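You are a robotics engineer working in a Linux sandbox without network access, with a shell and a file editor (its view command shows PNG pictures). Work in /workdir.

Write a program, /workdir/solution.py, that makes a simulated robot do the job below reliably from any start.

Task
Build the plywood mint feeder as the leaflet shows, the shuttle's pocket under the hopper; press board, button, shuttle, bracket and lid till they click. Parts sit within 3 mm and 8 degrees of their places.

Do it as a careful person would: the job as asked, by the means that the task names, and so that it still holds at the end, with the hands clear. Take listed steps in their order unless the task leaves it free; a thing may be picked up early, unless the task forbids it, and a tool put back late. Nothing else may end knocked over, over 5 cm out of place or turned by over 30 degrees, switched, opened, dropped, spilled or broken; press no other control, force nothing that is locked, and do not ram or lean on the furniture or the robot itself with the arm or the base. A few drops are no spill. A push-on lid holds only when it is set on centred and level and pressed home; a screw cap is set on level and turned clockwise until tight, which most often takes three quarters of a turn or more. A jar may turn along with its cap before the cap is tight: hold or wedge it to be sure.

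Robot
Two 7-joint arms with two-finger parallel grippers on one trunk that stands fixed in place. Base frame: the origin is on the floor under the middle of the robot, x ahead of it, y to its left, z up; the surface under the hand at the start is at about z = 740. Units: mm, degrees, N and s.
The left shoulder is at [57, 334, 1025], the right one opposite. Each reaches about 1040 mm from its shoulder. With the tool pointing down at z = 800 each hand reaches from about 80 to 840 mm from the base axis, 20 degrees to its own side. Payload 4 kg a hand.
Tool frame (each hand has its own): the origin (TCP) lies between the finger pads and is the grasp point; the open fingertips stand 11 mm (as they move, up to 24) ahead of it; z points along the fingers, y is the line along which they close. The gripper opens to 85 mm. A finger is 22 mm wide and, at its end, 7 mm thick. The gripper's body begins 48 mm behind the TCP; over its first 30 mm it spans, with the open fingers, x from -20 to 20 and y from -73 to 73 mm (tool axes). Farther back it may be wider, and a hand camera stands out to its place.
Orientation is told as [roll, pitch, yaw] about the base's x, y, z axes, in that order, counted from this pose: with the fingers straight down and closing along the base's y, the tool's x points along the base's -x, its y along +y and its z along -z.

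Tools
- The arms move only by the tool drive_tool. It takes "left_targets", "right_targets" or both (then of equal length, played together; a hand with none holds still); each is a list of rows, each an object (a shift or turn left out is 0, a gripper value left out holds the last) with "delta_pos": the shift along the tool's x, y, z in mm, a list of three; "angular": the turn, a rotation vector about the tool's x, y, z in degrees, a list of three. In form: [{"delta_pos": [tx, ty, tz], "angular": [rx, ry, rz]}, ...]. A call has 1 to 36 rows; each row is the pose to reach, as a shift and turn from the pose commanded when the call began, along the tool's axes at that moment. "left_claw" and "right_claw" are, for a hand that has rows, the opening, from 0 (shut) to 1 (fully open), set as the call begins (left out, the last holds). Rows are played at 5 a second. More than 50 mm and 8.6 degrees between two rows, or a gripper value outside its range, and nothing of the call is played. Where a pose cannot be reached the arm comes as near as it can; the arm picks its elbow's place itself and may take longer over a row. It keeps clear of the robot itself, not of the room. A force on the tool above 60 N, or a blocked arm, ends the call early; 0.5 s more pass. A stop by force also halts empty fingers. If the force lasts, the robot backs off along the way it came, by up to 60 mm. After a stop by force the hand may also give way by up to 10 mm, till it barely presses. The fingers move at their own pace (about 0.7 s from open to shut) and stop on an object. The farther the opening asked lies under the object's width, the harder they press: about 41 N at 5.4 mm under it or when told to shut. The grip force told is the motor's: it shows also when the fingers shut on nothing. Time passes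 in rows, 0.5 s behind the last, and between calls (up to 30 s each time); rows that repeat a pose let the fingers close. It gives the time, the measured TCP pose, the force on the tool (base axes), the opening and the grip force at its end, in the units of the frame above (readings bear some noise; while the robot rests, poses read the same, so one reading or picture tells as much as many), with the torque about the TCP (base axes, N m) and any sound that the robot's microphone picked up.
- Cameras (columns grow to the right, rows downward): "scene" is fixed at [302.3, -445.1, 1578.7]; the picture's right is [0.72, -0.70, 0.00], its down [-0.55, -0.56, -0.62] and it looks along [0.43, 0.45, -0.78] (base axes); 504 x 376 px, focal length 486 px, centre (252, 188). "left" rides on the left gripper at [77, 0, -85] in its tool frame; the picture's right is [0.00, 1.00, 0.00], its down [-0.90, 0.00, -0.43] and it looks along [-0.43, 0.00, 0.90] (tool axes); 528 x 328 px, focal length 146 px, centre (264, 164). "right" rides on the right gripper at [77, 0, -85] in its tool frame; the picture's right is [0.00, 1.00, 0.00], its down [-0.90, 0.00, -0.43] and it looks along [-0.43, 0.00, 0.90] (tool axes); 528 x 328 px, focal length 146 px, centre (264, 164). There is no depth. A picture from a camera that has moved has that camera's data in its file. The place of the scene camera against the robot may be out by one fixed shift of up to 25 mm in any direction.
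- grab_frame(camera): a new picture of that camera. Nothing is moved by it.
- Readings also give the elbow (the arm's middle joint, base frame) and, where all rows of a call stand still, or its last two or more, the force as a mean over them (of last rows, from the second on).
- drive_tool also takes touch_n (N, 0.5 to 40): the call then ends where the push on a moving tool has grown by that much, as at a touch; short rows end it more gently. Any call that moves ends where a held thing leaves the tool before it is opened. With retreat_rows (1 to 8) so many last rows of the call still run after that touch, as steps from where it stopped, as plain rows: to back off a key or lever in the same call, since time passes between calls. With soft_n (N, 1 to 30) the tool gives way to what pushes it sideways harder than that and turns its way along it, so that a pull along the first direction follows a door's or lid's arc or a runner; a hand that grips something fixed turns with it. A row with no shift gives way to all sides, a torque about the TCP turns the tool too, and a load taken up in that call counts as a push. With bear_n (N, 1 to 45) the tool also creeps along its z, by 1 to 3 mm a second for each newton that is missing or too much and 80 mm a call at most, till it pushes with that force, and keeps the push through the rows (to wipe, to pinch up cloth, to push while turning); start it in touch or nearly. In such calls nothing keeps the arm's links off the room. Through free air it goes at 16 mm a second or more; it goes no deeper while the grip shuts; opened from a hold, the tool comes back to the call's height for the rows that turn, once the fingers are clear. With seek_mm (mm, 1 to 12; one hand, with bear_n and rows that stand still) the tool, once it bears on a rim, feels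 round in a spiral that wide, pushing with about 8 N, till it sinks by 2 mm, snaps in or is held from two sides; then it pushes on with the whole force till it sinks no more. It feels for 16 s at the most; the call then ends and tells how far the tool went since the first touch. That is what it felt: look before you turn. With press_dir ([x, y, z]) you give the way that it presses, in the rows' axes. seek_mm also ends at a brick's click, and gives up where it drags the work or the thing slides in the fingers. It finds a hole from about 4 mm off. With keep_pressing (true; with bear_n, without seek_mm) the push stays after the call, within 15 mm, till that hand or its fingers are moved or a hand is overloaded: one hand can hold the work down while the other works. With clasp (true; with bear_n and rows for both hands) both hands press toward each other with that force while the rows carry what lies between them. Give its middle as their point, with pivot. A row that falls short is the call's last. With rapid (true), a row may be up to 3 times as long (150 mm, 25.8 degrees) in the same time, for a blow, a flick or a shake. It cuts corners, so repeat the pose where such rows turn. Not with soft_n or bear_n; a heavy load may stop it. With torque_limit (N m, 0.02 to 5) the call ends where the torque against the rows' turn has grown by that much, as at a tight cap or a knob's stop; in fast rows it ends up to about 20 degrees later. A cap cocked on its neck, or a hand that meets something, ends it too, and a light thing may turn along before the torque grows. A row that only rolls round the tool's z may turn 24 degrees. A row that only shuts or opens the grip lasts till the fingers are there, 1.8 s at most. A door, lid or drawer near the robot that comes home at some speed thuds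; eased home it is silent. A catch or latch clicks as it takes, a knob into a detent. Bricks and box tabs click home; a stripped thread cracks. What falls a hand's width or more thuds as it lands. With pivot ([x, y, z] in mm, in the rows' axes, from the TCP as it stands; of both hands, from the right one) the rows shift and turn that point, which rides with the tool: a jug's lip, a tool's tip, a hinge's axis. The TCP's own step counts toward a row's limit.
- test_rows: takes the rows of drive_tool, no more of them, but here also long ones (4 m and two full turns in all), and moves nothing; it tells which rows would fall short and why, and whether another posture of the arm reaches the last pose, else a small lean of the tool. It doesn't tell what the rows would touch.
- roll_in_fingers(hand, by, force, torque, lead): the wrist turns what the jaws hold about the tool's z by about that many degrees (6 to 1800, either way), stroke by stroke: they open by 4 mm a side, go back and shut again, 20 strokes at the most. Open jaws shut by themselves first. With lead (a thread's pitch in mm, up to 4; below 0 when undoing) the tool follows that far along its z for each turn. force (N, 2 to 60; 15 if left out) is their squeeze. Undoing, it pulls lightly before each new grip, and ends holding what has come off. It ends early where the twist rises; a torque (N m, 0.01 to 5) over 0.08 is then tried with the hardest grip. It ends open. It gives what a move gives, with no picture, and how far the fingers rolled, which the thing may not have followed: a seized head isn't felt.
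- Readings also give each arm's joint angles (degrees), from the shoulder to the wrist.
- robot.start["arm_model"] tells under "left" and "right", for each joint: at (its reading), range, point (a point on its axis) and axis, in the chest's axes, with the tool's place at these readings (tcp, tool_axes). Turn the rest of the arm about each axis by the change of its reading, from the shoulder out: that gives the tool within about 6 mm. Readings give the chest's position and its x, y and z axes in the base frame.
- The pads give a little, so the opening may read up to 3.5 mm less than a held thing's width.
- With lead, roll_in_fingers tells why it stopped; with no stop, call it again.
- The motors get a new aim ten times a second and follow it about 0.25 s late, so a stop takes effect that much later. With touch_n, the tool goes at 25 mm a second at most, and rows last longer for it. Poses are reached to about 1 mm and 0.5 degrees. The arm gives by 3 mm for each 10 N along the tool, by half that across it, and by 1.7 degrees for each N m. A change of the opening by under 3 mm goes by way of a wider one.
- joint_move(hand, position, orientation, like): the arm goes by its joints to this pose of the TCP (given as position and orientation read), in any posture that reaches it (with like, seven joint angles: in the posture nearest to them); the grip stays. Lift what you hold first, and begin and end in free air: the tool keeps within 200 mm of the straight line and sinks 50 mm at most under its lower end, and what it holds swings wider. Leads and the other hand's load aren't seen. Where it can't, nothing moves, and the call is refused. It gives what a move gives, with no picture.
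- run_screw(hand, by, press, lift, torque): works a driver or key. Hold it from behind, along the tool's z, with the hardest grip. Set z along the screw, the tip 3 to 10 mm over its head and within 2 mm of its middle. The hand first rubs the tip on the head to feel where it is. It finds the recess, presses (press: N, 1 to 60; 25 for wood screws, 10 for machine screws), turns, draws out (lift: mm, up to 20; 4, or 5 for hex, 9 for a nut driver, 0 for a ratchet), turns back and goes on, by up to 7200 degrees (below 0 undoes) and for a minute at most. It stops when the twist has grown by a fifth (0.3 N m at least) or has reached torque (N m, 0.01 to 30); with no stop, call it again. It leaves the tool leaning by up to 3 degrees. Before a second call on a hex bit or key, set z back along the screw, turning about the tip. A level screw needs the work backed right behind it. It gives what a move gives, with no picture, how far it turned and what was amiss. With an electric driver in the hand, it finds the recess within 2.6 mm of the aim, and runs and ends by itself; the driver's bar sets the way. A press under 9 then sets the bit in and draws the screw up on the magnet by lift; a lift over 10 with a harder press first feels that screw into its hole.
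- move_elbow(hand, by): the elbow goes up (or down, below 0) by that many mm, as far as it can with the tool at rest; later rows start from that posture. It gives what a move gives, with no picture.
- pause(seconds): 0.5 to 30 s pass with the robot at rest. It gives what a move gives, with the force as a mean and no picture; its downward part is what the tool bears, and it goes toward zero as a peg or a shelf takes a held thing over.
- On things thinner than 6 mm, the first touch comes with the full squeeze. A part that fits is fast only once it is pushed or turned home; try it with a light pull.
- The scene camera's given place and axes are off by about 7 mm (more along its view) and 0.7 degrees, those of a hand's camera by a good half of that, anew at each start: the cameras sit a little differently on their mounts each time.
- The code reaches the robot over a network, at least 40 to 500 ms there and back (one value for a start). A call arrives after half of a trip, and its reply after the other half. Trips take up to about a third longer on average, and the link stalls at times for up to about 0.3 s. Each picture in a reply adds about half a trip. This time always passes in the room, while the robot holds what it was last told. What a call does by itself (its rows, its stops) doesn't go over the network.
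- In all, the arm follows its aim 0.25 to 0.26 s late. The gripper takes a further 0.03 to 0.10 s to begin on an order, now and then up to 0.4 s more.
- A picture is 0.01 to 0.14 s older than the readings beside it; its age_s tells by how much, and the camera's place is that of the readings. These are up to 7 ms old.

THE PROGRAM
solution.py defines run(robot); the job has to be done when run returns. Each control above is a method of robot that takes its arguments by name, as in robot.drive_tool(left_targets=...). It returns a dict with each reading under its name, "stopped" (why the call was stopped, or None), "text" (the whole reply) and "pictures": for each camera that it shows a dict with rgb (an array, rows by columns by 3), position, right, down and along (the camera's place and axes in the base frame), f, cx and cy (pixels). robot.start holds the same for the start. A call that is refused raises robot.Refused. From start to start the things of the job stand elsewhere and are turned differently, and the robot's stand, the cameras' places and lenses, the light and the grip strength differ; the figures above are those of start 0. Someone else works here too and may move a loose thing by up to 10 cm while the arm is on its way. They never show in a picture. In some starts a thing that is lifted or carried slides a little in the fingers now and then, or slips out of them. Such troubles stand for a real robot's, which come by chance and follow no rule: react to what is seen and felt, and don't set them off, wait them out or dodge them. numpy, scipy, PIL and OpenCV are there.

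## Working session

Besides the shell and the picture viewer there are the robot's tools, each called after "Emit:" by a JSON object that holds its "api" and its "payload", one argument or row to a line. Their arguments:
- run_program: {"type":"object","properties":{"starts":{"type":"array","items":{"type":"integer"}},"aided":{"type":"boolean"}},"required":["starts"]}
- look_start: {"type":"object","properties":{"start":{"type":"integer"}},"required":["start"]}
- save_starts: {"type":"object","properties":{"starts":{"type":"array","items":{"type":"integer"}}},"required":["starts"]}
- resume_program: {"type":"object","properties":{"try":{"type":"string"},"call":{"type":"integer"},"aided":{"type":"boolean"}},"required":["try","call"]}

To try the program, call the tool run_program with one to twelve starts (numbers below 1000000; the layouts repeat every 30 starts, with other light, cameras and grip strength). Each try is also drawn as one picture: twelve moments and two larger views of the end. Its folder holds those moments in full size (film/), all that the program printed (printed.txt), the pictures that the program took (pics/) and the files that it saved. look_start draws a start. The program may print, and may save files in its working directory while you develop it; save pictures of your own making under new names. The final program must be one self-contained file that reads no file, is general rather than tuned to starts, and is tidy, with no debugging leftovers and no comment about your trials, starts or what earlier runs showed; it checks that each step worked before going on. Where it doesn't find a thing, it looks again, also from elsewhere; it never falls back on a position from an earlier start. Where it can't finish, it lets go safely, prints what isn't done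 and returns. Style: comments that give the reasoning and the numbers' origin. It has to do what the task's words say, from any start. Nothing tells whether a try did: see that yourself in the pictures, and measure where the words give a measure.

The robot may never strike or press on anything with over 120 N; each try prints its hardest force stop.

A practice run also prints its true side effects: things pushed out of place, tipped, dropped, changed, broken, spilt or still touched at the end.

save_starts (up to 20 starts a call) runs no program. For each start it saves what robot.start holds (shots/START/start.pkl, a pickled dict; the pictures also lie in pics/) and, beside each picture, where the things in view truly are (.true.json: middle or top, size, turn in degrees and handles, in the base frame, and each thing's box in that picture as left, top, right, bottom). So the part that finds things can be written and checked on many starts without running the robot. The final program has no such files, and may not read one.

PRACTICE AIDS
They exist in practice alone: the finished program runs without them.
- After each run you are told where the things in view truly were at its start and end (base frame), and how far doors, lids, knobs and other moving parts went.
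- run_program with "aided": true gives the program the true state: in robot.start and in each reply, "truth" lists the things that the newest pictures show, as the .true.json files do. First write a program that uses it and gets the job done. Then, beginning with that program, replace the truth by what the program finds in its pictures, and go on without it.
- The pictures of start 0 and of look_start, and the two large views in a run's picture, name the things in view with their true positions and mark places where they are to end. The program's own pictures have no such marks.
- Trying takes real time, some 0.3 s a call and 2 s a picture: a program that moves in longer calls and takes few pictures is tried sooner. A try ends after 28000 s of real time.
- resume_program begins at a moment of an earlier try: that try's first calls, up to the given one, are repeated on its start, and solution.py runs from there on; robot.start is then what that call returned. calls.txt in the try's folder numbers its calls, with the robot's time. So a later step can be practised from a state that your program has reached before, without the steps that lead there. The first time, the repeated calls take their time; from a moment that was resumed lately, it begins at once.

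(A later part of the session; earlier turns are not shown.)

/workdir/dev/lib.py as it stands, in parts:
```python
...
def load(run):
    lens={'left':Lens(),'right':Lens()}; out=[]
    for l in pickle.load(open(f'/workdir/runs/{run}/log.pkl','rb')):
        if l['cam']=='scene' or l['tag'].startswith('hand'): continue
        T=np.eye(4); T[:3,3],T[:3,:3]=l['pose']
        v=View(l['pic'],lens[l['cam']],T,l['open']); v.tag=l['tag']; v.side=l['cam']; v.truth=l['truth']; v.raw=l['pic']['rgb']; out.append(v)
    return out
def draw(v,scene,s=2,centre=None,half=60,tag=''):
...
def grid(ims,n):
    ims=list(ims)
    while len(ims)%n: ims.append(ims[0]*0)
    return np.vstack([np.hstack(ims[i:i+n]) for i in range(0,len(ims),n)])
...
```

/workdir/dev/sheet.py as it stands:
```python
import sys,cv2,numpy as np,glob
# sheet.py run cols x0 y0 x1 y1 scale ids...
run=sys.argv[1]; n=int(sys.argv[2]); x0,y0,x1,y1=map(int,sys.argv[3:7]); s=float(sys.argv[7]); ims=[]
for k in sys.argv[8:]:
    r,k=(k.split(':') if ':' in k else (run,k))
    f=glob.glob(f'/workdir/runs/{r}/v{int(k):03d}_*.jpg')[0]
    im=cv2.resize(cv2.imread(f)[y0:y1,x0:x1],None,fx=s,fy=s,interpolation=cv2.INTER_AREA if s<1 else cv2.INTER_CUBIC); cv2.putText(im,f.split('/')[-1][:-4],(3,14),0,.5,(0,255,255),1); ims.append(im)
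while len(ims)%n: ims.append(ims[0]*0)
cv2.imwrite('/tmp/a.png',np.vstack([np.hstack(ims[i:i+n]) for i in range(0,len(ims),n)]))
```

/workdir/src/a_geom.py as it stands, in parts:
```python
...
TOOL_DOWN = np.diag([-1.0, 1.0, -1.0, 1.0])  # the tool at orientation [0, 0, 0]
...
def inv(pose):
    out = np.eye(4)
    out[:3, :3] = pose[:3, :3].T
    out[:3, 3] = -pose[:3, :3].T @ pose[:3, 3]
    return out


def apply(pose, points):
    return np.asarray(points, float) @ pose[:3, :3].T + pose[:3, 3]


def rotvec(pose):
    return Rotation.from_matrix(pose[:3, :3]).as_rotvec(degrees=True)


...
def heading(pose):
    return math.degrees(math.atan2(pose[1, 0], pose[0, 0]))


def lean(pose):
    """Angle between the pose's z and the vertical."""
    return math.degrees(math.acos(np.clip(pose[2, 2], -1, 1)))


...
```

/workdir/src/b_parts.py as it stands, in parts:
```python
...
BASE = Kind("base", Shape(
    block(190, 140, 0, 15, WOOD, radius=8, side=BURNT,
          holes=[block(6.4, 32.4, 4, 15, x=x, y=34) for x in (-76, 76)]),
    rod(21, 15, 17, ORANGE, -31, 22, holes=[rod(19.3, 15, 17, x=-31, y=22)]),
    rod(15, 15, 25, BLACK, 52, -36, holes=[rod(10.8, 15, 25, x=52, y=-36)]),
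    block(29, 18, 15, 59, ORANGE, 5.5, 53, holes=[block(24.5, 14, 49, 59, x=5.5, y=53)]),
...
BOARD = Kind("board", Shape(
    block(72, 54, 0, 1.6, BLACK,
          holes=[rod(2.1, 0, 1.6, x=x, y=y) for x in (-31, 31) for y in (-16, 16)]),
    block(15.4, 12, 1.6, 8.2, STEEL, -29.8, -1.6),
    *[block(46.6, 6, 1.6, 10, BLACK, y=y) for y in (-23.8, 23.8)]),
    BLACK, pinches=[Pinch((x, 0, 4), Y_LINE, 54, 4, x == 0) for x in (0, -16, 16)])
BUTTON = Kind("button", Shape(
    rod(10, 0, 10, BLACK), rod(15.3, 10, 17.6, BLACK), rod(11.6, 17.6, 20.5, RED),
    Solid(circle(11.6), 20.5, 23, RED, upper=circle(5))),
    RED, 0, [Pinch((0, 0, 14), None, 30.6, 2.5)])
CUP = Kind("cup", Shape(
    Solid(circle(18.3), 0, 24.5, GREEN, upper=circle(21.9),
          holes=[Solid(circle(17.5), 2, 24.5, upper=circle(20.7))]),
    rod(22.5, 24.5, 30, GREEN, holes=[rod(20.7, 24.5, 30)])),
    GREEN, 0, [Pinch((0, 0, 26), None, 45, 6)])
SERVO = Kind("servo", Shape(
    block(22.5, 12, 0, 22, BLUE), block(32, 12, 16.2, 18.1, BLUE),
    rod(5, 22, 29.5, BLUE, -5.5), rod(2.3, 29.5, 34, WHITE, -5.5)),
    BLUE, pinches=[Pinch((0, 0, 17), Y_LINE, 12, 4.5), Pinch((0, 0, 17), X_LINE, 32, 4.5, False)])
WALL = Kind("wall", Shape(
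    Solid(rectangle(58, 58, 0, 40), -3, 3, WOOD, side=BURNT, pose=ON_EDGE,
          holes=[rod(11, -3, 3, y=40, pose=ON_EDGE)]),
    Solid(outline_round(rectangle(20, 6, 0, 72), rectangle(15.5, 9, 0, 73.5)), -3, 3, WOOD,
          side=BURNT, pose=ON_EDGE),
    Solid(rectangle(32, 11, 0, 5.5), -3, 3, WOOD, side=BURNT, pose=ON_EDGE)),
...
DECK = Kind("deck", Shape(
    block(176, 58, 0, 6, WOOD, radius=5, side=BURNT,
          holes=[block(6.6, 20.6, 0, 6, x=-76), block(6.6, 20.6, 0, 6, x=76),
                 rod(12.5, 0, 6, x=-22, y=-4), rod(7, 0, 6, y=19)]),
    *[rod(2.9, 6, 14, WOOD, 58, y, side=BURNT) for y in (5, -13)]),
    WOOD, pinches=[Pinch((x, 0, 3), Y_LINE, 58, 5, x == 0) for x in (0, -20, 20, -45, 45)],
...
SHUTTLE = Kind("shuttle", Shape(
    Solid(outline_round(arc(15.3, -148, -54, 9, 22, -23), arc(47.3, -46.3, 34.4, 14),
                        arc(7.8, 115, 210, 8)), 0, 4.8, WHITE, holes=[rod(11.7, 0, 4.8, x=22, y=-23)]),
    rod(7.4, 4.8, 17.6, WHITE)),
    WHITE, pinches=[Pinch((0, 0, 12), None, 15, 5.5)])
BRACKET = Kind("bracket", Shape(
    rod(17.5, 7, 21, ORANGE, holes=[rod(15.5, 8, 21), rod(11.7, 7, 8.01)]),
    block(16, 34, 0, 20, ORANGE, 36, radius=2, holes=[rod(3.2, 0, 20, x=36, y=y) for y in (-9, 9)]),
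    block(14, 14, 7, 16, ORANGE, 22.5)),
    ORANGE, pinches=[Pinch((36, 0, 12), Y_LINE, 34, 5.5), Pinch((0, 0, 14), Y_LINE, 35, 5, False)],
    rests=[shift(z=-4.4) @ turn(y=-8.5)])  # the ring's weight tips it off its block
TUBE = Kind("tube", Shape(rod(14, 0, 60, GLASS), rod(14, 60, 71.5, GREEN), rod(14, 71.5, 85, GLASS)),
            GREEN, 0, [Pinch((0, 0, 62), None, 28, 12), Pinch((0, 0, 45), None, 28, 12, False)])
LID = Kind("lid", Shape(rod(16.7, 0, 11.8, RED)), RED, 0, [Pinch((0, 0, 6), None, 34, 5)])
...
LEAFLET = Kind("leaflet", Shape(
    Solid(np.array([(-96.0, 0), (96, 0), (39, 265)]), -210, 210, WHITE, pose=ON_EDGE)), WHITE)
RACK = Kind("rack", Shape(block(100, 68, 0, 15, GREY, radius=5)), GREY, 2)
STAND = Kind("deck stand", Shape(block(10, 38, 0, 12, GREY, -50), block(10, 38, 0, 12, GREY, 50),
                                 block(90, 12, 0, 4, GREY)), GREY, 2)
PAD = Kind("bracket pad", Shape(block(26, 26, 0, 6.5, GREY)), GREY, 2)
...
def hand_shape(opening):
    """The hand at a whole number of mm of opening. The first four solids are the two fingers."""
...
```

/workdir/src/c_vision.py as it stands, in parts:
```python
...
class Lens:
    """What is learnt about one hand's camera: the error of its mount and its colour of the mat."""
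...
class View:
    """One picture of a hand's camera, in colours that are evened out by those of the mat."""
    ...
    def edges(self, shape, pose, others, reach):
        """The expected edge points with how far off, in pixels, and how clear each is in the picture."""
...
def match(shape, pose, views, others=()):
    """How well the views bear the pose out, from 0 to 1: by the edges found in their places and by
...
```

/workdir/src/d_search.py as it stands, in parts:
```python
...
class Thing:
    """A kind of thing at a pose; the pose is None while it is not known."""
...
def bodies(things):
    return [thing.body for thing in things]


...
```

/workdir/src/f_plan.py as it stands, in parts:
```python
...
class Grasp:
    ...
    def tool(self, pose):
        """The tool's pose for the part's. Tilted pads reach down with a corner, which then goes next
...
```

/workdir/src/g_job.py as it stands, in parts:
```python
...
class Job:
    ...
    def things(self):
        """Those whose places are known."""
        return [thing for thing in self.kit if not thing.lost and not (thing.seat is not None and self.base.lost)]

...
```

```bash
cd /workdir && cat dev/lib.py dev/slips.py dev/p1.py; cat runs/015_start4/printed.txt | head -30; ls runs/015_start4 | head -30; ls shots
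```

```text
import pickle,json,time,os,sys,glob
def _src(parts):
    s=''.join(open(f'/workdir/src/{p}.py').read() for p in parts)
    return s
exec(_src(sorted(os.path.basename(f)[:-3] for f in glob.glob('/workdir/src/?_*.py'))))
np.set_printoptions(precision=2,suppress=True,linewidth=200)
def load(run):
    lens={'left':Lens(),'right':Lens()}; out=[]
    for l in pickle.load(open(f'/workdir/runs/{run}/log.pkl','rb')):
        if l['cam']=='scene' or l['tag'].startswith('hand'): continue
        T=np.eye(4); T[:3,3],T[:3,:3]=l['pose']
        v=View(l['pic'],lens[l['cam']],T,l['open']); v.tag=l['tag']; v.side=l['cam']; v.truth=l['truth']; v.raw=l['pic']['rgb']; out.append(v)
    return out
def draw(v,scene,s=2,centre=None,half=60,tag=''):
    im=cv2.resize(np.clip(v.rgb[:,:,::-1],0,255).astype('u1'),None,fx=s,fy=s,interpolation=cv2.INTER_CUBIC).copy()
    for i,(sh,T) in enumerate(scene):
        P,a,off,cl=v.edges(sh,T,scene[:i]+scene[i+1:],2)
        for p,o,c in zip(v.project(P),off,cl): cv2.circle(im,tuple(((p+.5)*s).astype(int)),0,(255,255,0) if c*np.exp(-o*o)>.4 else (255,0,255),-1)
    if centre is not None:
        c=(np.clip(v.project(np.array(centre)),0,v.size)*s).astype(int); b=int(half*s); im=cv2.copyMakeBorder(im,b,b,b,b,0)[c[1]:c[1]+2*b,c[0]:c[0]+2*b]
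    im=np.ascontiguousarray(im); cv2.putText(im,tag or getattr(v,'tag',''),(3,12),0,0.45,(0,255,255),1)
    return im
def grid(ims,n):
    ims=list(ims)
    while len(ims)%n: ims.append(ims[0]*0)
    return np.vstack([np.hstack(ims[i:i+n]) for i in range(0,len(ims),n)])
NAMES={'feeder base':BASE,'micro servo':SERVO,'catch cup':CUP,'feeder wall':WALL,'feeder deck':DECK,'hopper tube':TUBE,'feeder controller board':BOARD,'feed button':BUTTON,'mint shuttle':SHUTTLE,'hopper bracket':BRACKET,'hopper lid':LID,'feeder leaflet':LEAFLET}
def truth_pose(t,sign=-1):
    k=NAMES[t['name']]
    return shift(*t['centre'])@turn(z=t['yaw'])@turn(y=sign*t['tilt'])@shift(*-k.shape.centre)
import re,sys,glob,numpy as np
np.set_printoptions(precision=1,suppress=True,linewidth=200)
from collections import defaultdict
D=defaultdict(list); B=defaultdict(list)
for f in sorted(sum([glob.glob(f'/workdir/runs/{a}*/log.txt') for a in sys.argv[1:]],[])):
    ref=None; L=open(f).read().split('\n')
    for i,l in enumerate(L):
        m=re.search(r'grip (\w+) (\w+) o (.*)',l)
        if not m: continue
        v=np.array([float(x) for x in re.findall(r'-?\d+\.?\d*',m[3])])
        if m[1]=='taken': ref=v; B[m[2]].append(v); continue
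        d=v-ref; z=[re.findall(r'-?\d+\.?\d*',x.split(': [')[1])[2] for x in L[i:i+6] if ' 5 N: ' in x]
        if abs(d[3])>1.0 or abs(d[7])>2.5 or abs(d[8])>2 or d[1]<-.2: print(f.split('/')[-2],l.split()[0],m[2],'merit',ref[1],v[1],v[2],v[9],'fixed',d[3:9],'free',d[10:16],'z',z)
        else: D[m[2]].append(np.r_[d[3:9],d[10:16],float(z[0]) if z else 0])
for k,v in D.items():
    v=np.array(v); b=np.array(B[k]); print(k,len(v),'sd',v.std(0)[[0,4,5,6,8,10]],'bias x,ry,rz',b.mean(0)[[3,7,8]],'sd',b.std(0)[[3,7,8]],'merit',b[:,2].min(),'z',v[:,-1].mean().round(1),v[:,-1].std().round(1))
exec(open('/workdir/dev/lib.py').read())
KINDS={k.name:k for k in(LEAFLET,BASE,DECK,WALL,RACK,BOARD,STAND,CUP,TUBE,SHUTTLE,BRACKET,BUTTON,LID,SERVO,PAD)}
class R: pass
SEATS=[(BOARD,-38,-36,19),(BUTTON,52,-36,15),(CUP,-31,22,15),(SERVO,5.5,53,49),(WALL,-76,34,4),(WALL,76,34,4),(DECK,0,34,73),(SHUTTLE,0,53,79.3),(BRACKET,22,30,79),(TUBE,22,30,87),(LID,22,30,164)]
def layout(s):
    f=glob.glob(f'/workdir/dev/found_*_start{s}.pkl'); things=[]
    if f:
        for n,P in pickle.load(open(f[0],'rb'))[0]:
            t=Thing(KINDS[n]); t.pose=P; things.append(t)
    else:
        for tr in json.load(open(glob.glob(f'/workdir/shots/{s}/pics/*scene.true.json')[0]))['things']:
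            t=Thing(NAMES[tr['name']]); t.pose=truth_pose(tr); things.append(t)
    return things
area=(MAP_X>285)&(MAP_X<1010)&(np.abs(MAP_Y)<600)
if __name__=='__main__':
  for s in sys.argv[1:]:
    r=R(); r.start=pickle.load(open(f'/workdir/shots/{s}/start.pkl','rb'))
    arms=[Arm(r,'left'),Arm(r,'right')]; things=layout(s); t0=time.time()
    if not any(t.kind is BASE for t in things): continue
    base=[t for t in things if t.kind is BASE][0]
    pl=base_places(arms,base,things,area); out=f'{s}: base {base.pose[:2,3].round()} n={len(pl)}'
    if not any(p is base.pose for c,p in pl):
        m=best_move(takes(arms,base,things),pl[:200],things)
        if m is None: print(out,'NO MOVE'); continue
        out+=f' -> {m.goal[:2,3]} dyaw {wrap(heading(m.goal)-heading(base.pose)):.0f} {m.arm.side[0]} t{m.grasp.tilt} c{m.cost:.1f}'; base.pose=m.goal
    done=[]
    for k,x,y,z in SEATS:
        c=[t for t in things if t.kind is k and t not in done]
        if not c: continue
        goals=[(0,base.pose@shift(x,y,z)@w) for w in twins(k)]
        for a in range(3):
            m=best_move([mv for t in c for mv in takes(arms,t,things,0)],goals,things)
            if m: break
            t=c[0]; m=best_move(takes(arms,t,things)[:12],spare_places(arms,t,k.rests[k is BRACKET],things,area),things)
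            if m is None: out+=f' | {k.name} STUCK'; break
            out+=f' | stage {k.name} {t.middle[:2].round()}->{m.goal[:2,3].round()} {m.arm.side[0]} t{m.grasp.tilt} c{m.cost:.1f}'; t.pose=m.goal; m=None
        if m: out+=f' | {k.name[:4]} {m.arm.side[0]}{m.cost:.1f}'+('' if m.grasp.pinch.good else '!'); m.thing.pose=m.goal; done.append(m.thing)
    print(out,f'{time.time()-t0:.0f}s',flush=True)
Trying again: the bracket did not go into its place.
Trying again: stopped in row 2 (right hand): the arm was blocked (hand on something outside); the commanded pose is now the measured one.
Trying again: stopped in row 2 (right hand): the arm was blocked (hand on something outside); the commanded pose is now the measured one.
calls.txt
film
film.png
log.txt
pics
printed.txt
solution.py
v001_confirm.jpg
v001_confirm.pkl
v002_taken.jpg
v002_taken.pkl
v003_confirm.jpg
v003_confirm.pkl
v004_confirm.jpg
v004_confirm.pkl
v005_taken.jpg
v005_taken.pkl
v006_hover.jpg
v006_hover.pkl
v007_seated.jpg
v007_seated.pkl
v008_confirm.jpg
v008_confirm.pkl
v009_taken.jpg
v009_taken.pkl
v010_hover.jpg
v010_hover.pkl
v011_seated.jpg
v011_seated.pkl
v012_confirm.jpg
0
1
10
11
12
13
14
15
16
17
18
19
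2
3
4
5
6
7
8
9
```

```bash
cd /workdir && python3 dev/sheet.py 015_start4 2 0 0 1056 656 0.9 26 27 28 29
```

```text
(no output)
```

View /tmp/a.png

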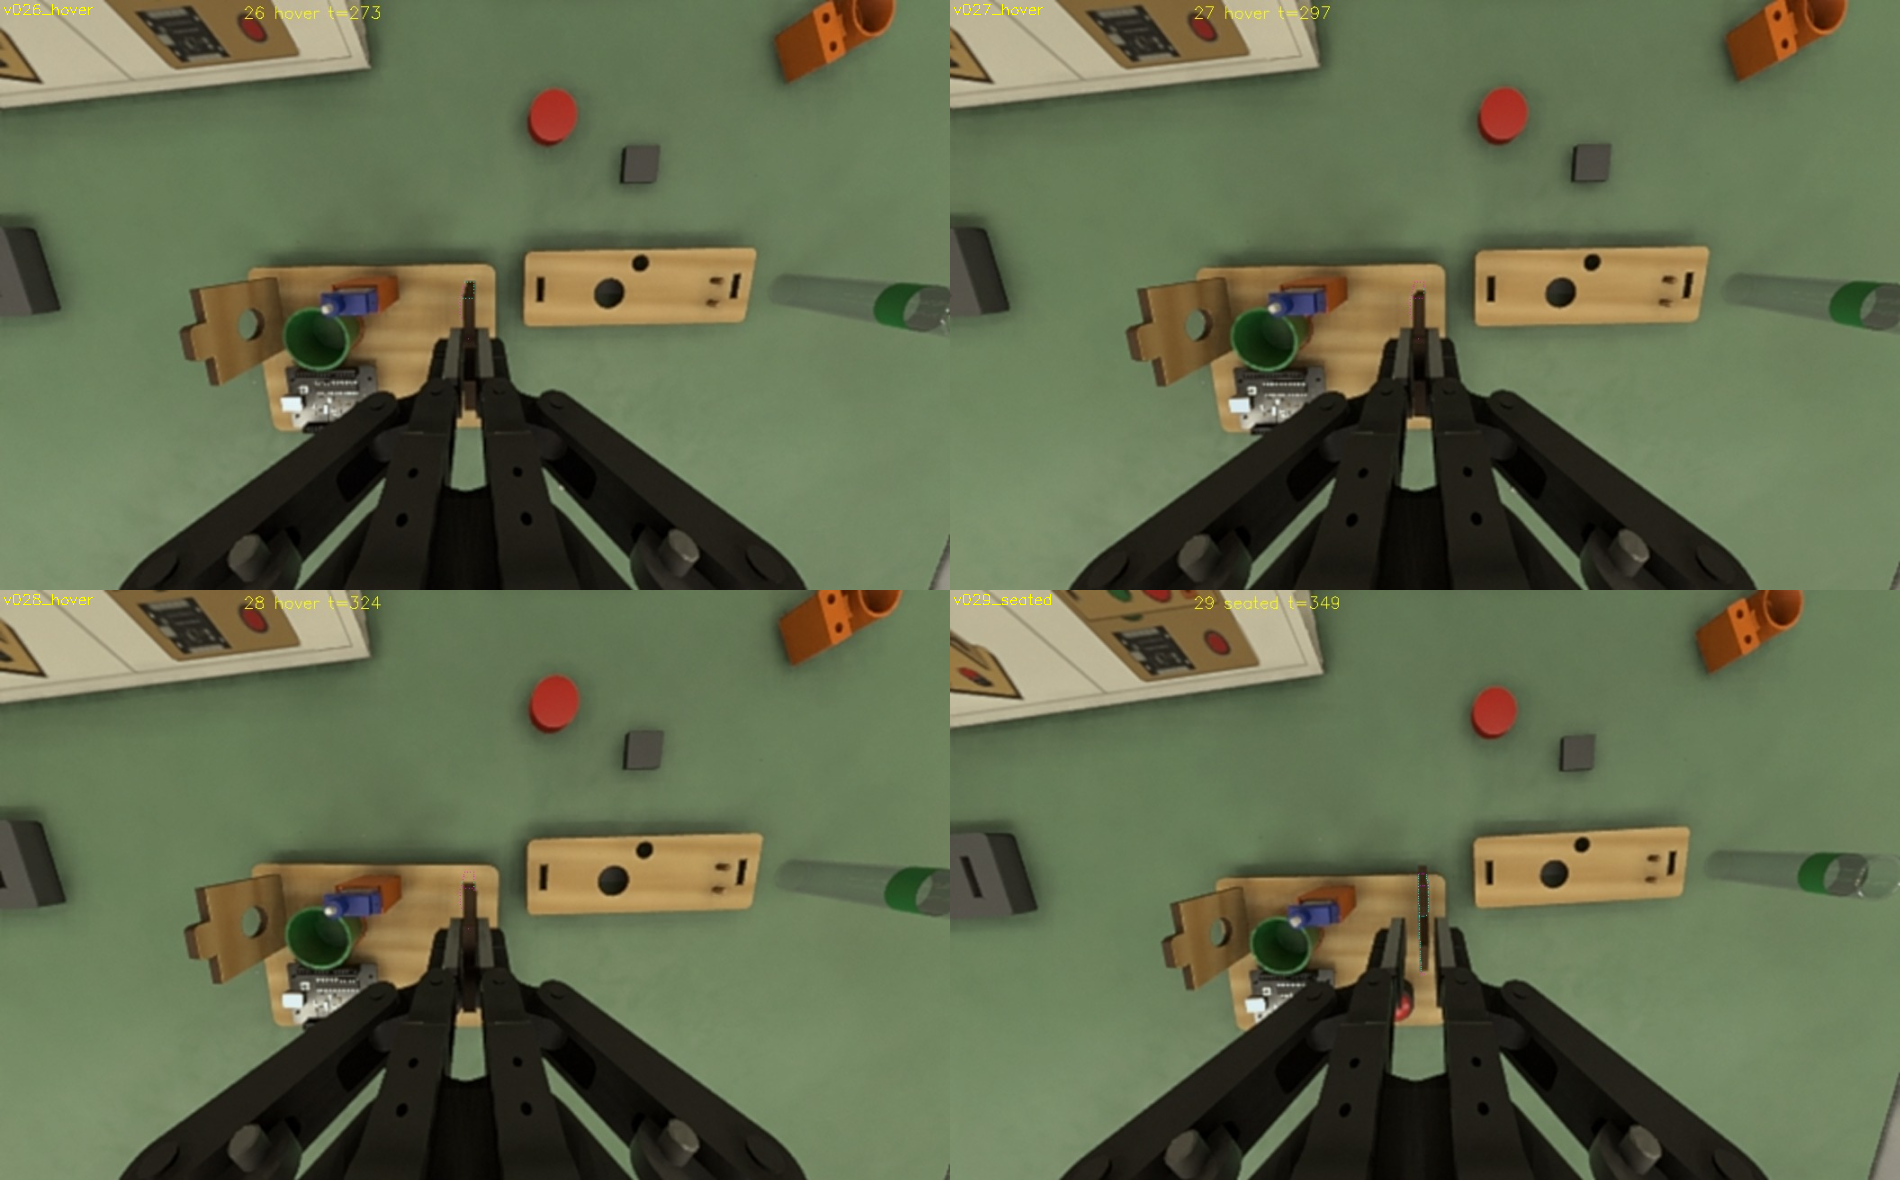

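```bash
cd /workdir && cat >> dev/lib.py <<'EOF'
KINDS={k.name:k for k in(LEAFLET,BASE,DECK,WALL,RACK,BOARD,STAND,CUP,TUBE,SHUTTLE,BRACKET,BUTTON,LID,SERVO,PAD)}
def load_view(run,n):
    d=pickle.load(open(glob.glob(f'/workdir/runs/{run}/v{n:03d}_*.pkl')[0],'rb'))
    v=View.__new__(View); v.lens=Lens(); v.lens.error=d['error']; v.tool=d['tool']; v.stated=d['stated']; v.hand=(hand_shape(int(np.clip(d['opening'],0,85))),d['tool'])
    v.focal,v.middle=d['focal'],d['middle']; v.rgb=np.float32(d['rgb']); v.size=np.array(v.rgb.shape[1::-1]); v.claims={}
    v.things=[]
    for name,pose,seat in d['things']:
        t=Thing(KINDS[name]); t.pose,t.seat,t.lost=pose,seat,False; v.things.append(t)
    v.truth=d['truth']; v.poses=d['poses']; v.tag=f'{run}:{n}'; v.d=d
    return v
EOF
cat > /tmp/t1.py <<'EOF'
exec(open('/workdir/dev/lib.py').read())
v0=load_view('015_start4',23); v=load_view('015_start4',26)
b0=[t for t in v0.things if t.kind is BASE][0]; b=[t for t in v.things if t.kind is BASE][0]
print(b0.pose[:3,3],heading(b0.pose),b.pose[:3,3],heading(b.pose))
for t in v.truth:
    if 'base' in t['name'] or 'wall' in t['name']: print(t)
oth=bodies([t for t in v.things if t is not b])
print(match(BASE.shape,b0.pose,[v],oth),match(BASE.shape,b.pose,[v],oth))
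ims=[draw(v,[(BASE.shape,p)]+oth,4,apply(p,BASE.shape.centre),95) for p in (b0.pose,b.pose)]
cv2.imwrite('/tmp/a.png',grid(ims,2))
print(v.tool, lean(v.tool@TOOL_DOWN))
EOF
python3 /tmp/t1.py; grep "grip " runs/015_start4/log.txt | sed -n 10,16p | cut -c1-200
```

```text
[579.39   0.41 740.  ] -90.28924496981986 [577.94   1.84 740.  ] -90.93156693196025
{'name': 'feeder base', 'centre': [580.0, 1.0, 769.0], 'size': [190.0, 140.0, 59.0], 'yaw': -90.0, 'tilt': 0, 'foot_top_z': [740.0, 799.0]}
{'name': 'feeder wall', 'centre': [612.0, -75.0, 810.0], 'size': [6.0, 58.0, 78.0], 'yaw': -91.0, 'tilt': 1, 'foot_top_z': [771.0, 850.0]}
{'name': 'feeder wall', 'centre': [614.0, 77.0, 783.0], 'size': [6.0, 58.0, 78.0], 'yaw': -90.0, 'tilt': 0, 'foot_top_z': [744.0, 822.0]}
(np.float64(0.34176496312790955), np.float64(0.9255909197387558)) (np.float64(0.556603279961819), np.float64(0.9111721459638622))
[[  0.97  -0.01   0.26 608.74]
 [ -0.01  -1.    -0.01 -73.51]
 [  0.26   0.    -0.97 853.11]
 [  0.     0.     0.     1.  ]] 14.846399848553768
[243/135]   grip taken wall o 6.2 0.20 | 0.65 [ 1.   0.3 -0. ] [0.3 0.8 1.9] | 0.72 [  5.3   0.4 -11.8] [ 0.2 -1.2  2.3]
[248/138]   grip hover wall o 6.2 0.25 | 0.65 [0.6 0.3 0. ] [-0.1  0.4  1.3] | 0.79 [-3.7  0.3 11.7] [-0.3  2.5  1. ]
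[266/151]   grip taken wall o 6.0 0.32 | 0.62 [ 0.6  0.4 -0. ] [-0.3  0.2  1.3] | 0.66 [  5.    0.4 -10.1] [-0.1 -0.4  1.8]
[273/155]   grip hover wall o 6.0 0.35 | 0.69 [0.3 0.3 0. ] [-0.2 -0.3  1.1] | 0.77 [-3.3  0.4  8.3] [-0.4  0.2  0.8]
[297/161]   grip hover wall o 6.0 0.09 | 0.58 [-5.6  0.3  0. ] [  0.2 -13.2   0.6] | 0.66 [-6.3  0.2  3.1] [  0.1 -10.    0.8]
[324/169]   grip hover wall o 6.0 0.09 | 0.55 [-5.9 -0.1 -0. ] [ 0.6 -3.7  1.4] | 0.56 [-3.8 -0.  -4.1] [ 0.6 -4.2  1.7]
[367/188]   grip taken deck o 57.9 0.65 | 0.75 [ 0.2 -0.2 -0. ] [-0.1  0.8 -0. ] | 0.82 [ 0.3 -0.1 -0.9] [ 0.2  0.  -0. ]
```

View /tmp/a.png

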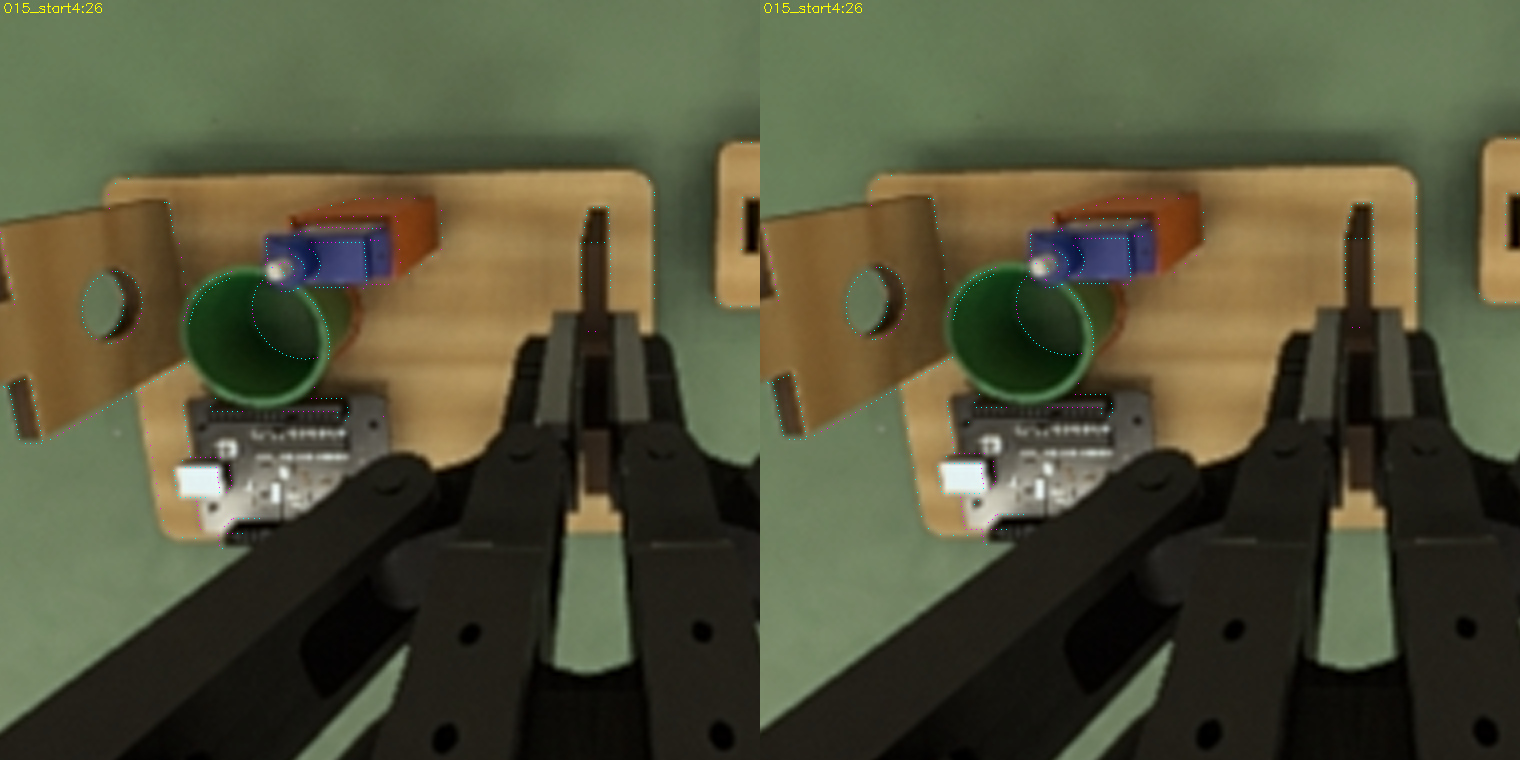

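```bash
cd /workdir && cat > /tmp/t1.py <<'EOF'
exec(open('/workdir/dev/lib.py').read())
v0=load_view('015_start4',23); v=load_view('015_start4',26)
b0=[t for t in v0.things if t.kind is BASE][0]; b=[t for t in v.things if t.kind is BASE][0]
oth=[(t.kind.shape,(b0.pose@t.seat if t.seat is not None else t.pose)) for t in v.things if t is not b]
P,a,off,cl=v.edges(BASE.shape,b0.pose,oth,3)
L=apply(inv(b0.pose),P)
for l,aa,o,c in zip(L,a,off,cl): print(l.round(0),aa.round(1),round(o,2),round(c,1))
print(v.lens.error[:3,3],rotvec(v.lens.error))
im=draw(v,[(BASE.shape,b0.pose)],8,apply(b0.pose,BASE.shape.centre)+(10,0,0),85)
cv2.imwrite('/tmp/a.png',im)
EOF
python3 /tmp/t1.py | awk 'NR%2==0' | head -70
```

```text
[93. 67. 15.] [ 0.8 -0.6] -0.23 1.0
[-91.  68.  15.] [-0.6 -0.8] 0.87 1.0
[-95.  -9.  15.] [-1.   0.2] 1.16 1.0
[-95. -20.  15.] [-1.   0.2] 1.17 1.0
[-95. -30.  15.] [-1.   0.2] 1.17 1.0
[-95. -41.  15.] [-1.   0.2] 1.03 1.0
[-95. -51.  15.] [-1.   0.2] 1.06 1.0
[-95. -62.  15.] [-1.   0.2] 0.93 1.0
[-89. -70.  15.] [-0.2  1. ] 0.78 1.0
[-78. -70.  15.] [0. 1.] -0.67 1.0
[95. 24. 15.] [1. 0.] -0.27 1.0
[95. 35. 15.] [1. 0.] -0.36 1.0
[95. 46. 15.] [1. 0.] -0.42 1.0
[95. 57. 15.] [1. 0.] -0.46 1.0
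[-73.  27.  15.] [ 1.  -0.1] -0.43 1.0
[-73.  37.  15.] [ 1.  -0.1] -0.52 0.6
[-73.  47.  15.] [ 1.  -0.1] -1.01 1.0
[ 6. 62. 15.] [-0. -1.] -3.25 0.0
[-3. 62. 15.] [-0. -1.] -3.25 0.0
[20. 48. 15.] [ 1.  -0.1] -0.86 1.0
[20. 58. 15.] [ 1.  -0.1] -0.98 0.8
[16. 62. 59.] [-0. -1.] -2.75 0.0
[ 8. 62. 59.] [-0. -1.] -1.92 1.0
[ 1. 62. 59.] [-0. -1.] -1.98 1.0
[20. 61. 59.] [ 1.  -0.1] -2.75 0.0
[-9. 62. 25.] [-0.3 -1. ] 0.44 0.7
[-9. 62. 43.] [-0.3 -1. ] -1.63 0.8
[20. 44. 29.] [-0.6 -0.8] 0.87 1.0
[20. 44. 52.] [-0.6 -0.8] 0.64 1.0
[10. 60. 59.] [-0. -1.] 2.08 1.0
[ 3. 60. 59.] [-0. -1.] -2.22 1.0
[18. 60. 59.] [ 1.  -0.1] 0.36 1.0
```

View /tmp/a.png

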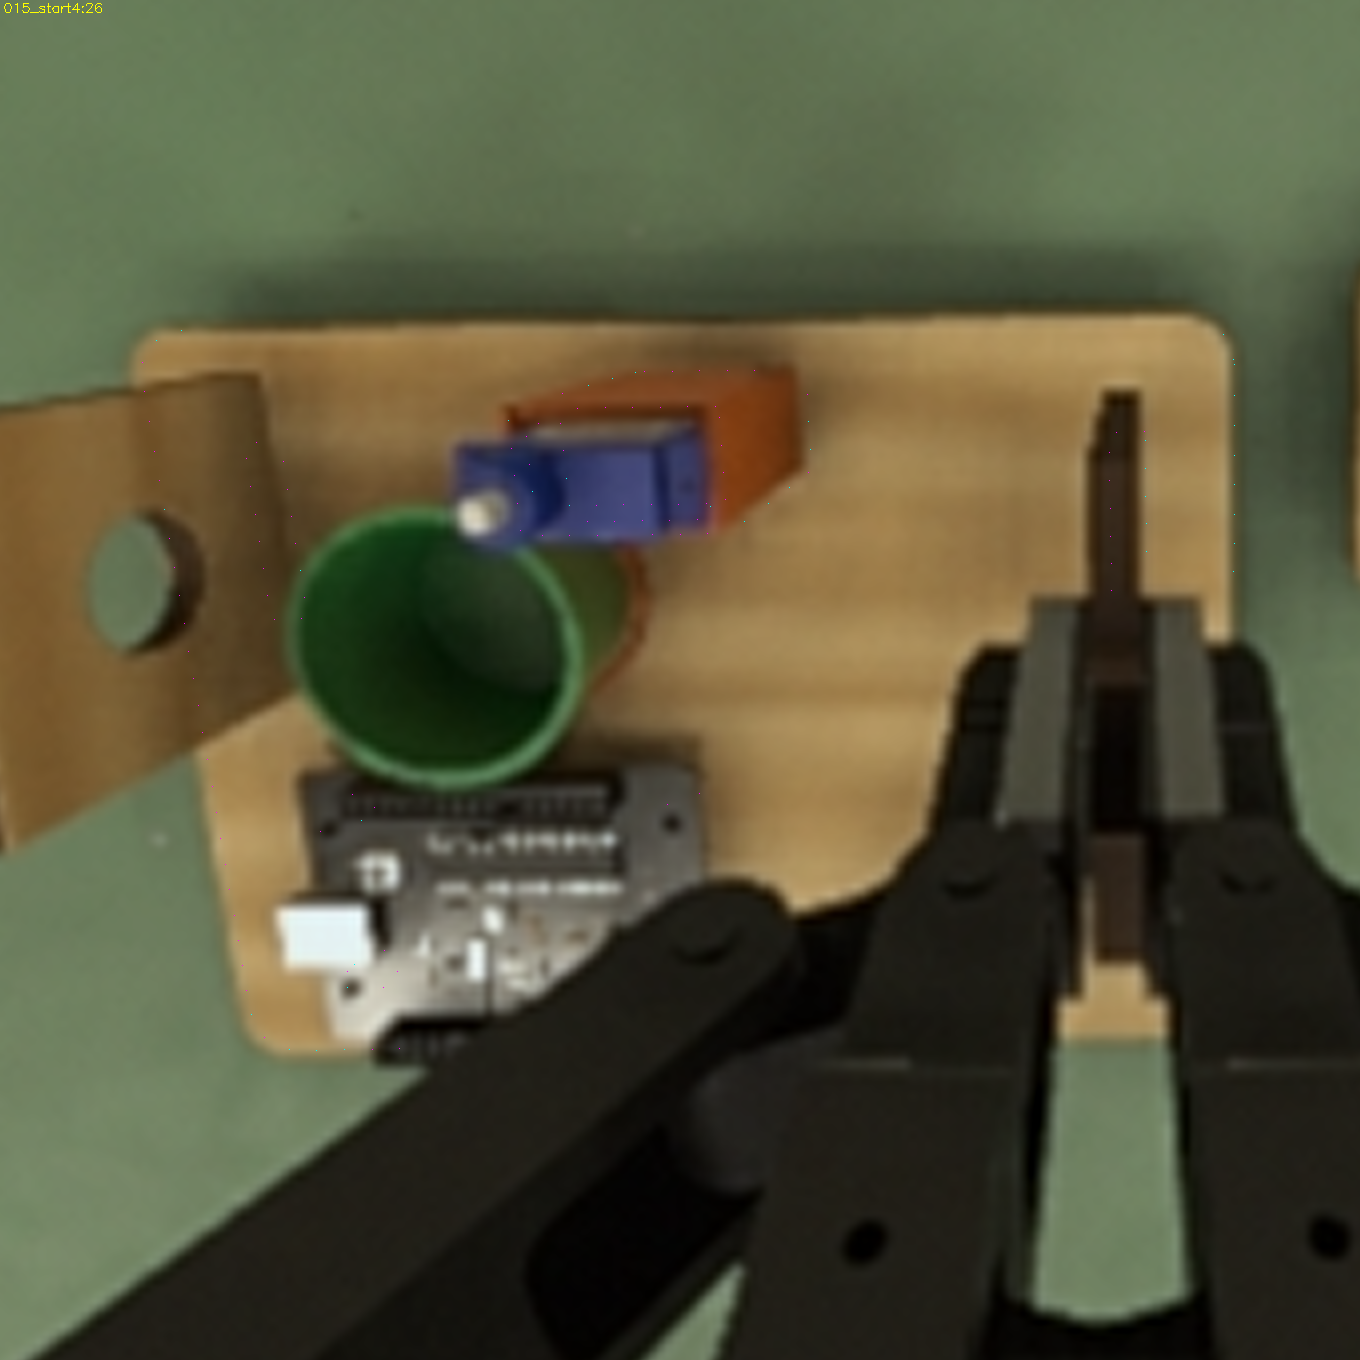

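```bash
cd /workdir && grep -n -B3 -A9 "TROUBLE" runs/015_start2/log.txt | grep -v "(view" | cut -c1-250; echo; grep -B4 -A6 "TROUBLE" runs/015_start1/log.txt | grep -v "(view" | cut -c1-200; grep -c TROUBLE runs/01[2-5]*/log.txt
```

```text
55-[197/98]     miss left [-58.  160.7 -13.6] 15.3 {}
56-[197/98]     reply left {} F [-0.9 -2.5  0.2] {'stopped': 'stopped in row 9 (left hand): the held thing left the tool; the commanded pose is now the measured one', 'stopped in row 9 (left hand)': 'the held thing left the tool; the commanded pose i
57:[197/98] TROUBLE the part left the fingers
58-[215/107] find again cup 0.59 (array([470.6, 286.6, 740. ]), 0, 0)
62-[221/109] confirm cup [0.56] moved [0.6 0. ] False
64-[226/113] take cup left tilt 0 good True off [-0.1 -1.2  0.1] j [8.7, 36.9, 4.6, 112.3, -5.7, 31.5, -15.2]
65-[227/115]   grip taken cup o 44.0 0.22 | 0.52 [-1.5  0.4  0. ] [-0.2 -0.2  0.9] | 0.60 [-3.4  0.3  3. ] [-0.2 -0.8 -0.3]
--
145-[401/226]     miss right [ 31.2 -63.5   2.2] 7.9 {}
146-[401/226]     reply right {} F [-0.6  2.6  0.1] {'stopped': 'stopped in row 11 (right hand): the held thing left the tool; the commanded pose is now the measured one', 'stopped in row 11 (right hand)': 'the held thing left the tool; the commanded
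147:[401/226] TROUBLE the part left the fingers
148-[421/234] find again bracket 0.53 (array([ 612.9, -197.1,  735.4]), -78, 9)
152-[434/237] confirm bracket [0.59] moved [0.4 0.8] False
154-[437/239] take bracket right tilt 15 good True off [ 0.2  0.6 -1.2] j [44.6, 60.7, 44.0, 78.9, -18.1, 53.0, -84.7]
155-[438/241]   grip taken bracket o 34.3 0.51 | 0.53 [-0.   0.3 -0. ] [-0.3 -0.3 -0.1] | 0.54 [ 0.2  0.4 -0.2] [-0.3 -0.2 -0.1]

[311/169] confirm deck [0.91, 0.69] moved [0.5 0.8] False
[318/175] take deck right tilt 0 good True off [-0.1  0.6 -0.4] j [-4.3, 65.7, 0.8, 50.0, 3.9, 86.2, -78.7]
[324/176]   opening 0.0 for 58
[326/177] TROUBLE the fingers did not close on the deck
[341/185] find again deck 0.93 (array([ 613.5, -397.3,  746.4]), 96, 13)
[354/188] confirm deck [0.91, 0.71] moved [0.5 1.3] False
[357/191] take deck right tilt 0 good True off [-0.8 -0.1  0.1] j [-5.3, 58.7, 0.9, 64.3, 1.8, 68.6, -78.9]
[359/192]   opening 0.0 for 58
[360/193] TROUBLE the fingers did not close on the deck
[376/201] find again deck 0.95 (array([ 634.1, -396.4,  740.5]), 96, 0)
[387/204] confirm deck [0.88, 0.61] moved [0.7 0.2] False
runs/012_start10/log.txt:0
runs/013_start10/log.txt:0
runs/014_start10/log.txt:0
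runs/015_start0/log.txt:0
runs/015_start1/log.txt:2
runs/015_start2/log.txt:2
runs/015_start3/log.txt:0
runs/015_start4/log.txt:3
runs/015_start5/log.txt:0
```

```bash
cd /workdir && grep -n "view" runs/015_start1/log.txt | grep -E "\[(311|341|354|376)/" ; python3 - <<'EOF'
import json,glob
for s in range(20):
    f=glob.glob(f'/workdir/shots/{s}/pics/*scene.true.json')[0]
    d=json.load(open(f))['things']
    print(s,[ (t['name'].split()[-1],t['tilt'],t['foot_top_z']) for t in d if t['tilt']>1.5 or 'deck' in t['name']])
EOF
grep -E "confirm deck|take deck" runs/01[2-5]*/log.txt | cut -c1-120
```

```text
103:[311/169]   (view 28 confirm)
108:[341/185]   (view 29 again)
109:[341/185]   (view 30 again)
110:[341/185]   (view 31 again)
112:[354/188]   (view 32 confirm)
117:[376/201]   (view 33 again)
118:[376/201]   (view 34 again)
119:[376/201]   (view 35 again)
0 [('deck', 0, [740.0, 754.0]), ('bracket', 8, [733.0, 763.0])]
1 [('deck', 23, [740.0, 776.0]), ('bracket', 8, [733.0, 763.0])]
2 [('deck', 0, [740.0, 754.0]), ('bracket', 8, [733.0, 763.0])]
3 [('deck', 0, [752.0, 766.0]), ('bracket', 8, [733.0, 763.0])]
4 [('deck', 0, [752.0, 766.0]), ('bracket', 8, [733.0, 763.0])]
5 [('deck', 0, [740.0, 754.0]), ('bracket', 8, [733.0, 763.0])]
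6 [('deck', 4, [740.0, 768.0]), ('bracket', 8, [733.0, 763.0])]
7 [('deck', 0, [752.0, 766.0])]
8 [('deck', 6, [740.0, 773.0]), ('bracket', 8, [733.0, 763.0])]
9 [('deck', 0, [752.0, 766.0]), ('bracket', 8, [733.0, 763.0])]
10 [('deck', 0, [752.0, 766.0]), ('bracket', 8, [733.0, 763.0])]
11 [('deck', 5, [740.0, 769.0]), ('bracket', 8, [733.0, 763.0])]
12 [('deck', 0, [752.0, 766.0]), ('bracket', 8, [733.0, 763.0])]
13 [('deck', 14, [740.0, 772.0]), ('bracket', 8, [733.0, 763.0])]
14 [('deck', 0, [740.0, 754.0]), ('bracket', 8, [733.0, 763.0])]
15 [('deck', 0, [740.0, 754.0]), ('bracket', 8, [733.0, 763.0])]
16 [('deck', 7, [740.0, 761.0]), ('bracket', 8, [733.0, 763.0])]
17 [('deck', 0, [740.0, 754.0]), ('bracket', 8, [733.0, 763.0])]
18 [('deck', 0, [740.0, 754.0])]
19 [('deck', 6, [740.0, 774.0]), ('bracket', 8, [733.0, 763.0])]
runs/015_start0/log.txt:[368/187] confirm deck [0.88, 0.68] moved [0.5 0.5] False
runs/015_start0/log.txt:[372/190] take deck right tilt 15 good True off [ 0.4  0.2 -1.1] j [7.3, 57.8, 18.6, 70.8, -25.0
runs/015_start1/log.txt:[311/169] confirm deck [0.91, 0.69] moved [0.5 0.8] False
runs/015_start1/log.txt:[318/175] take deck right tilt 0 good True off [-0.1  0.6 -0.4] j [-4.3, 65.7, 0.8, 50.0, 3.9, 8
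runs/015_start1/log.txt:[354/188] confirm deck [0.91, 0.71] moved [0.5 1.3] False
runs/015_start1/log.txt:[357/191] take deck right tilt 0 good True off [-0.8 -0.1  0.1] j [-5.3, 58.7, 0.9, 64.3, 1.8, 6
runs/015_start1/log.txt:[387/204] confirm deck [0.88, 0.61] moved [0.7 0.2] False
runs/015_start1/log.txt:[389/206] take deck right tilt 0 good False off [-0.6  1.   0.2] j [-10.3, 54.6, 1.6, 74.3, -1.7
runs/015_start2/log.txt:[338/186] confirm deck [0.93, 0.71] moved [0.2 0.6] False
runs/015_start2/log.txt:[341/188] take deck right tilt 0 good True off [-0.9 -0.3  0.8] j [9.6, 39.9, 6.1, 112.4, -9.2, 
runs/015_start3/log.txt:[438/195] confirm deck [0.84, 0.7] moved [0.5 0.8] False
runs/015_start3/log.txt:[442/197] take deck right tilt 0 good True off [-0.2  0.5  1.2] j [-19.9, 63.4, -31.4, 60.8, 31.
runs/015_start4/log.txt:[362/184] confirm deck [0.86, 0.72] moved [0.3 0.3] False
runs/015_start4/log.txt:[365/186] take deck right tilt 0 good True off [0.5 0.9 0.8] j [-4.3, 58.9, -34.1, 74.1, 34.7, 5
runs/015_start5/log.txt:[299/153] confirm deck [0.91, 0.65] moved [0.4 0.4] False
runs/015_start5/log.txt:[302/155] take deck right tilt -15 good True off [-0.4  0.3  0.2] j [21.0, 52.5, -9.9, 83.0, 26.
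```

```bash
cd /workdir && cat > /tmp/t1.py <<'EOF'
exec(open('/workdir/dev/lib.py').read())
ims=[]
for n in (28,29,30,31,32,33):
    v=load_view('015_start1',n); T=v.poses[0]
    print(n,T.round(2)[:3],[ (t['centre'],t['tilt'],t['foot_top_z']) for t in v.truth if 'deck' in t['name']])
    st=[t for t in v.things if t.kind is STAND]
    ims.append(draw(v,[(DECK.shape,T)]+bodies(st),3,T[:3,3],100))
print(st[0].pose.round(2))
cv2.imwrite('/tmp/a.png',grid(ims,3))
EOF
python3 /tmp/t1.py | head -40
```

```text
28 [[  -0.13   -0.92    0.38  601.99]
 [   0.99   -0.12    0.05 -398.93]
 [   0.      0.38    0.92  751.14]] [([605.0, -398.0, 758.0], 23, [740.0, 776.0])]
29 [[  -0.11   -0.97    0.23  613.47]
 [   0.99   -0.1     0.02 -397.26]
 [   0.      0.23    0.97  746.42]] [([615.0, -397.0, 753.0], 13, [740.0, 766.0])]
30 [[  -0.11   -0.97    0.23  613.47]
 [   0.99   -0.1     0.02 -397.26]
 [   0.      0.23    0.97  746.42]] [([615.0, -397.0, 753.0], 13, [740.0, 766.0])]
31 [[  -0.11   -0.97    0.23  613.47]
 [   0.99   -0.1     0.02 -397.26]
 [   0.      0.23    0.97  746.42]] [([615.0, -397.0, 753.0], 13, [740.0, 766.0])]
32 [[  -0.11   -0.97    0.21  613.14]
 [   0.99   -0.11    0.02 -397.54]
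 [   0.      0.21    0.98  746.59]] [([615.0, -397.0, 753.0], 13, [740.0, 766.0])]
33 [[  -0.11   -0.99   -0.    634.14]
 [   0.99   -0.11   -0.   -396.4 ]
 [   0.     -0.      1.    740.48]] [([634.0, -396.0, 747.0], 0, [740.0, 754.0])]
[[  -0.05   -1.     -0.    583.22]
 [   1.     -0.05   -0.   -349.3 ]
 [   0.     -0.      1.    740.  ]
 [   0.      0.      0.      1.  ]]
```

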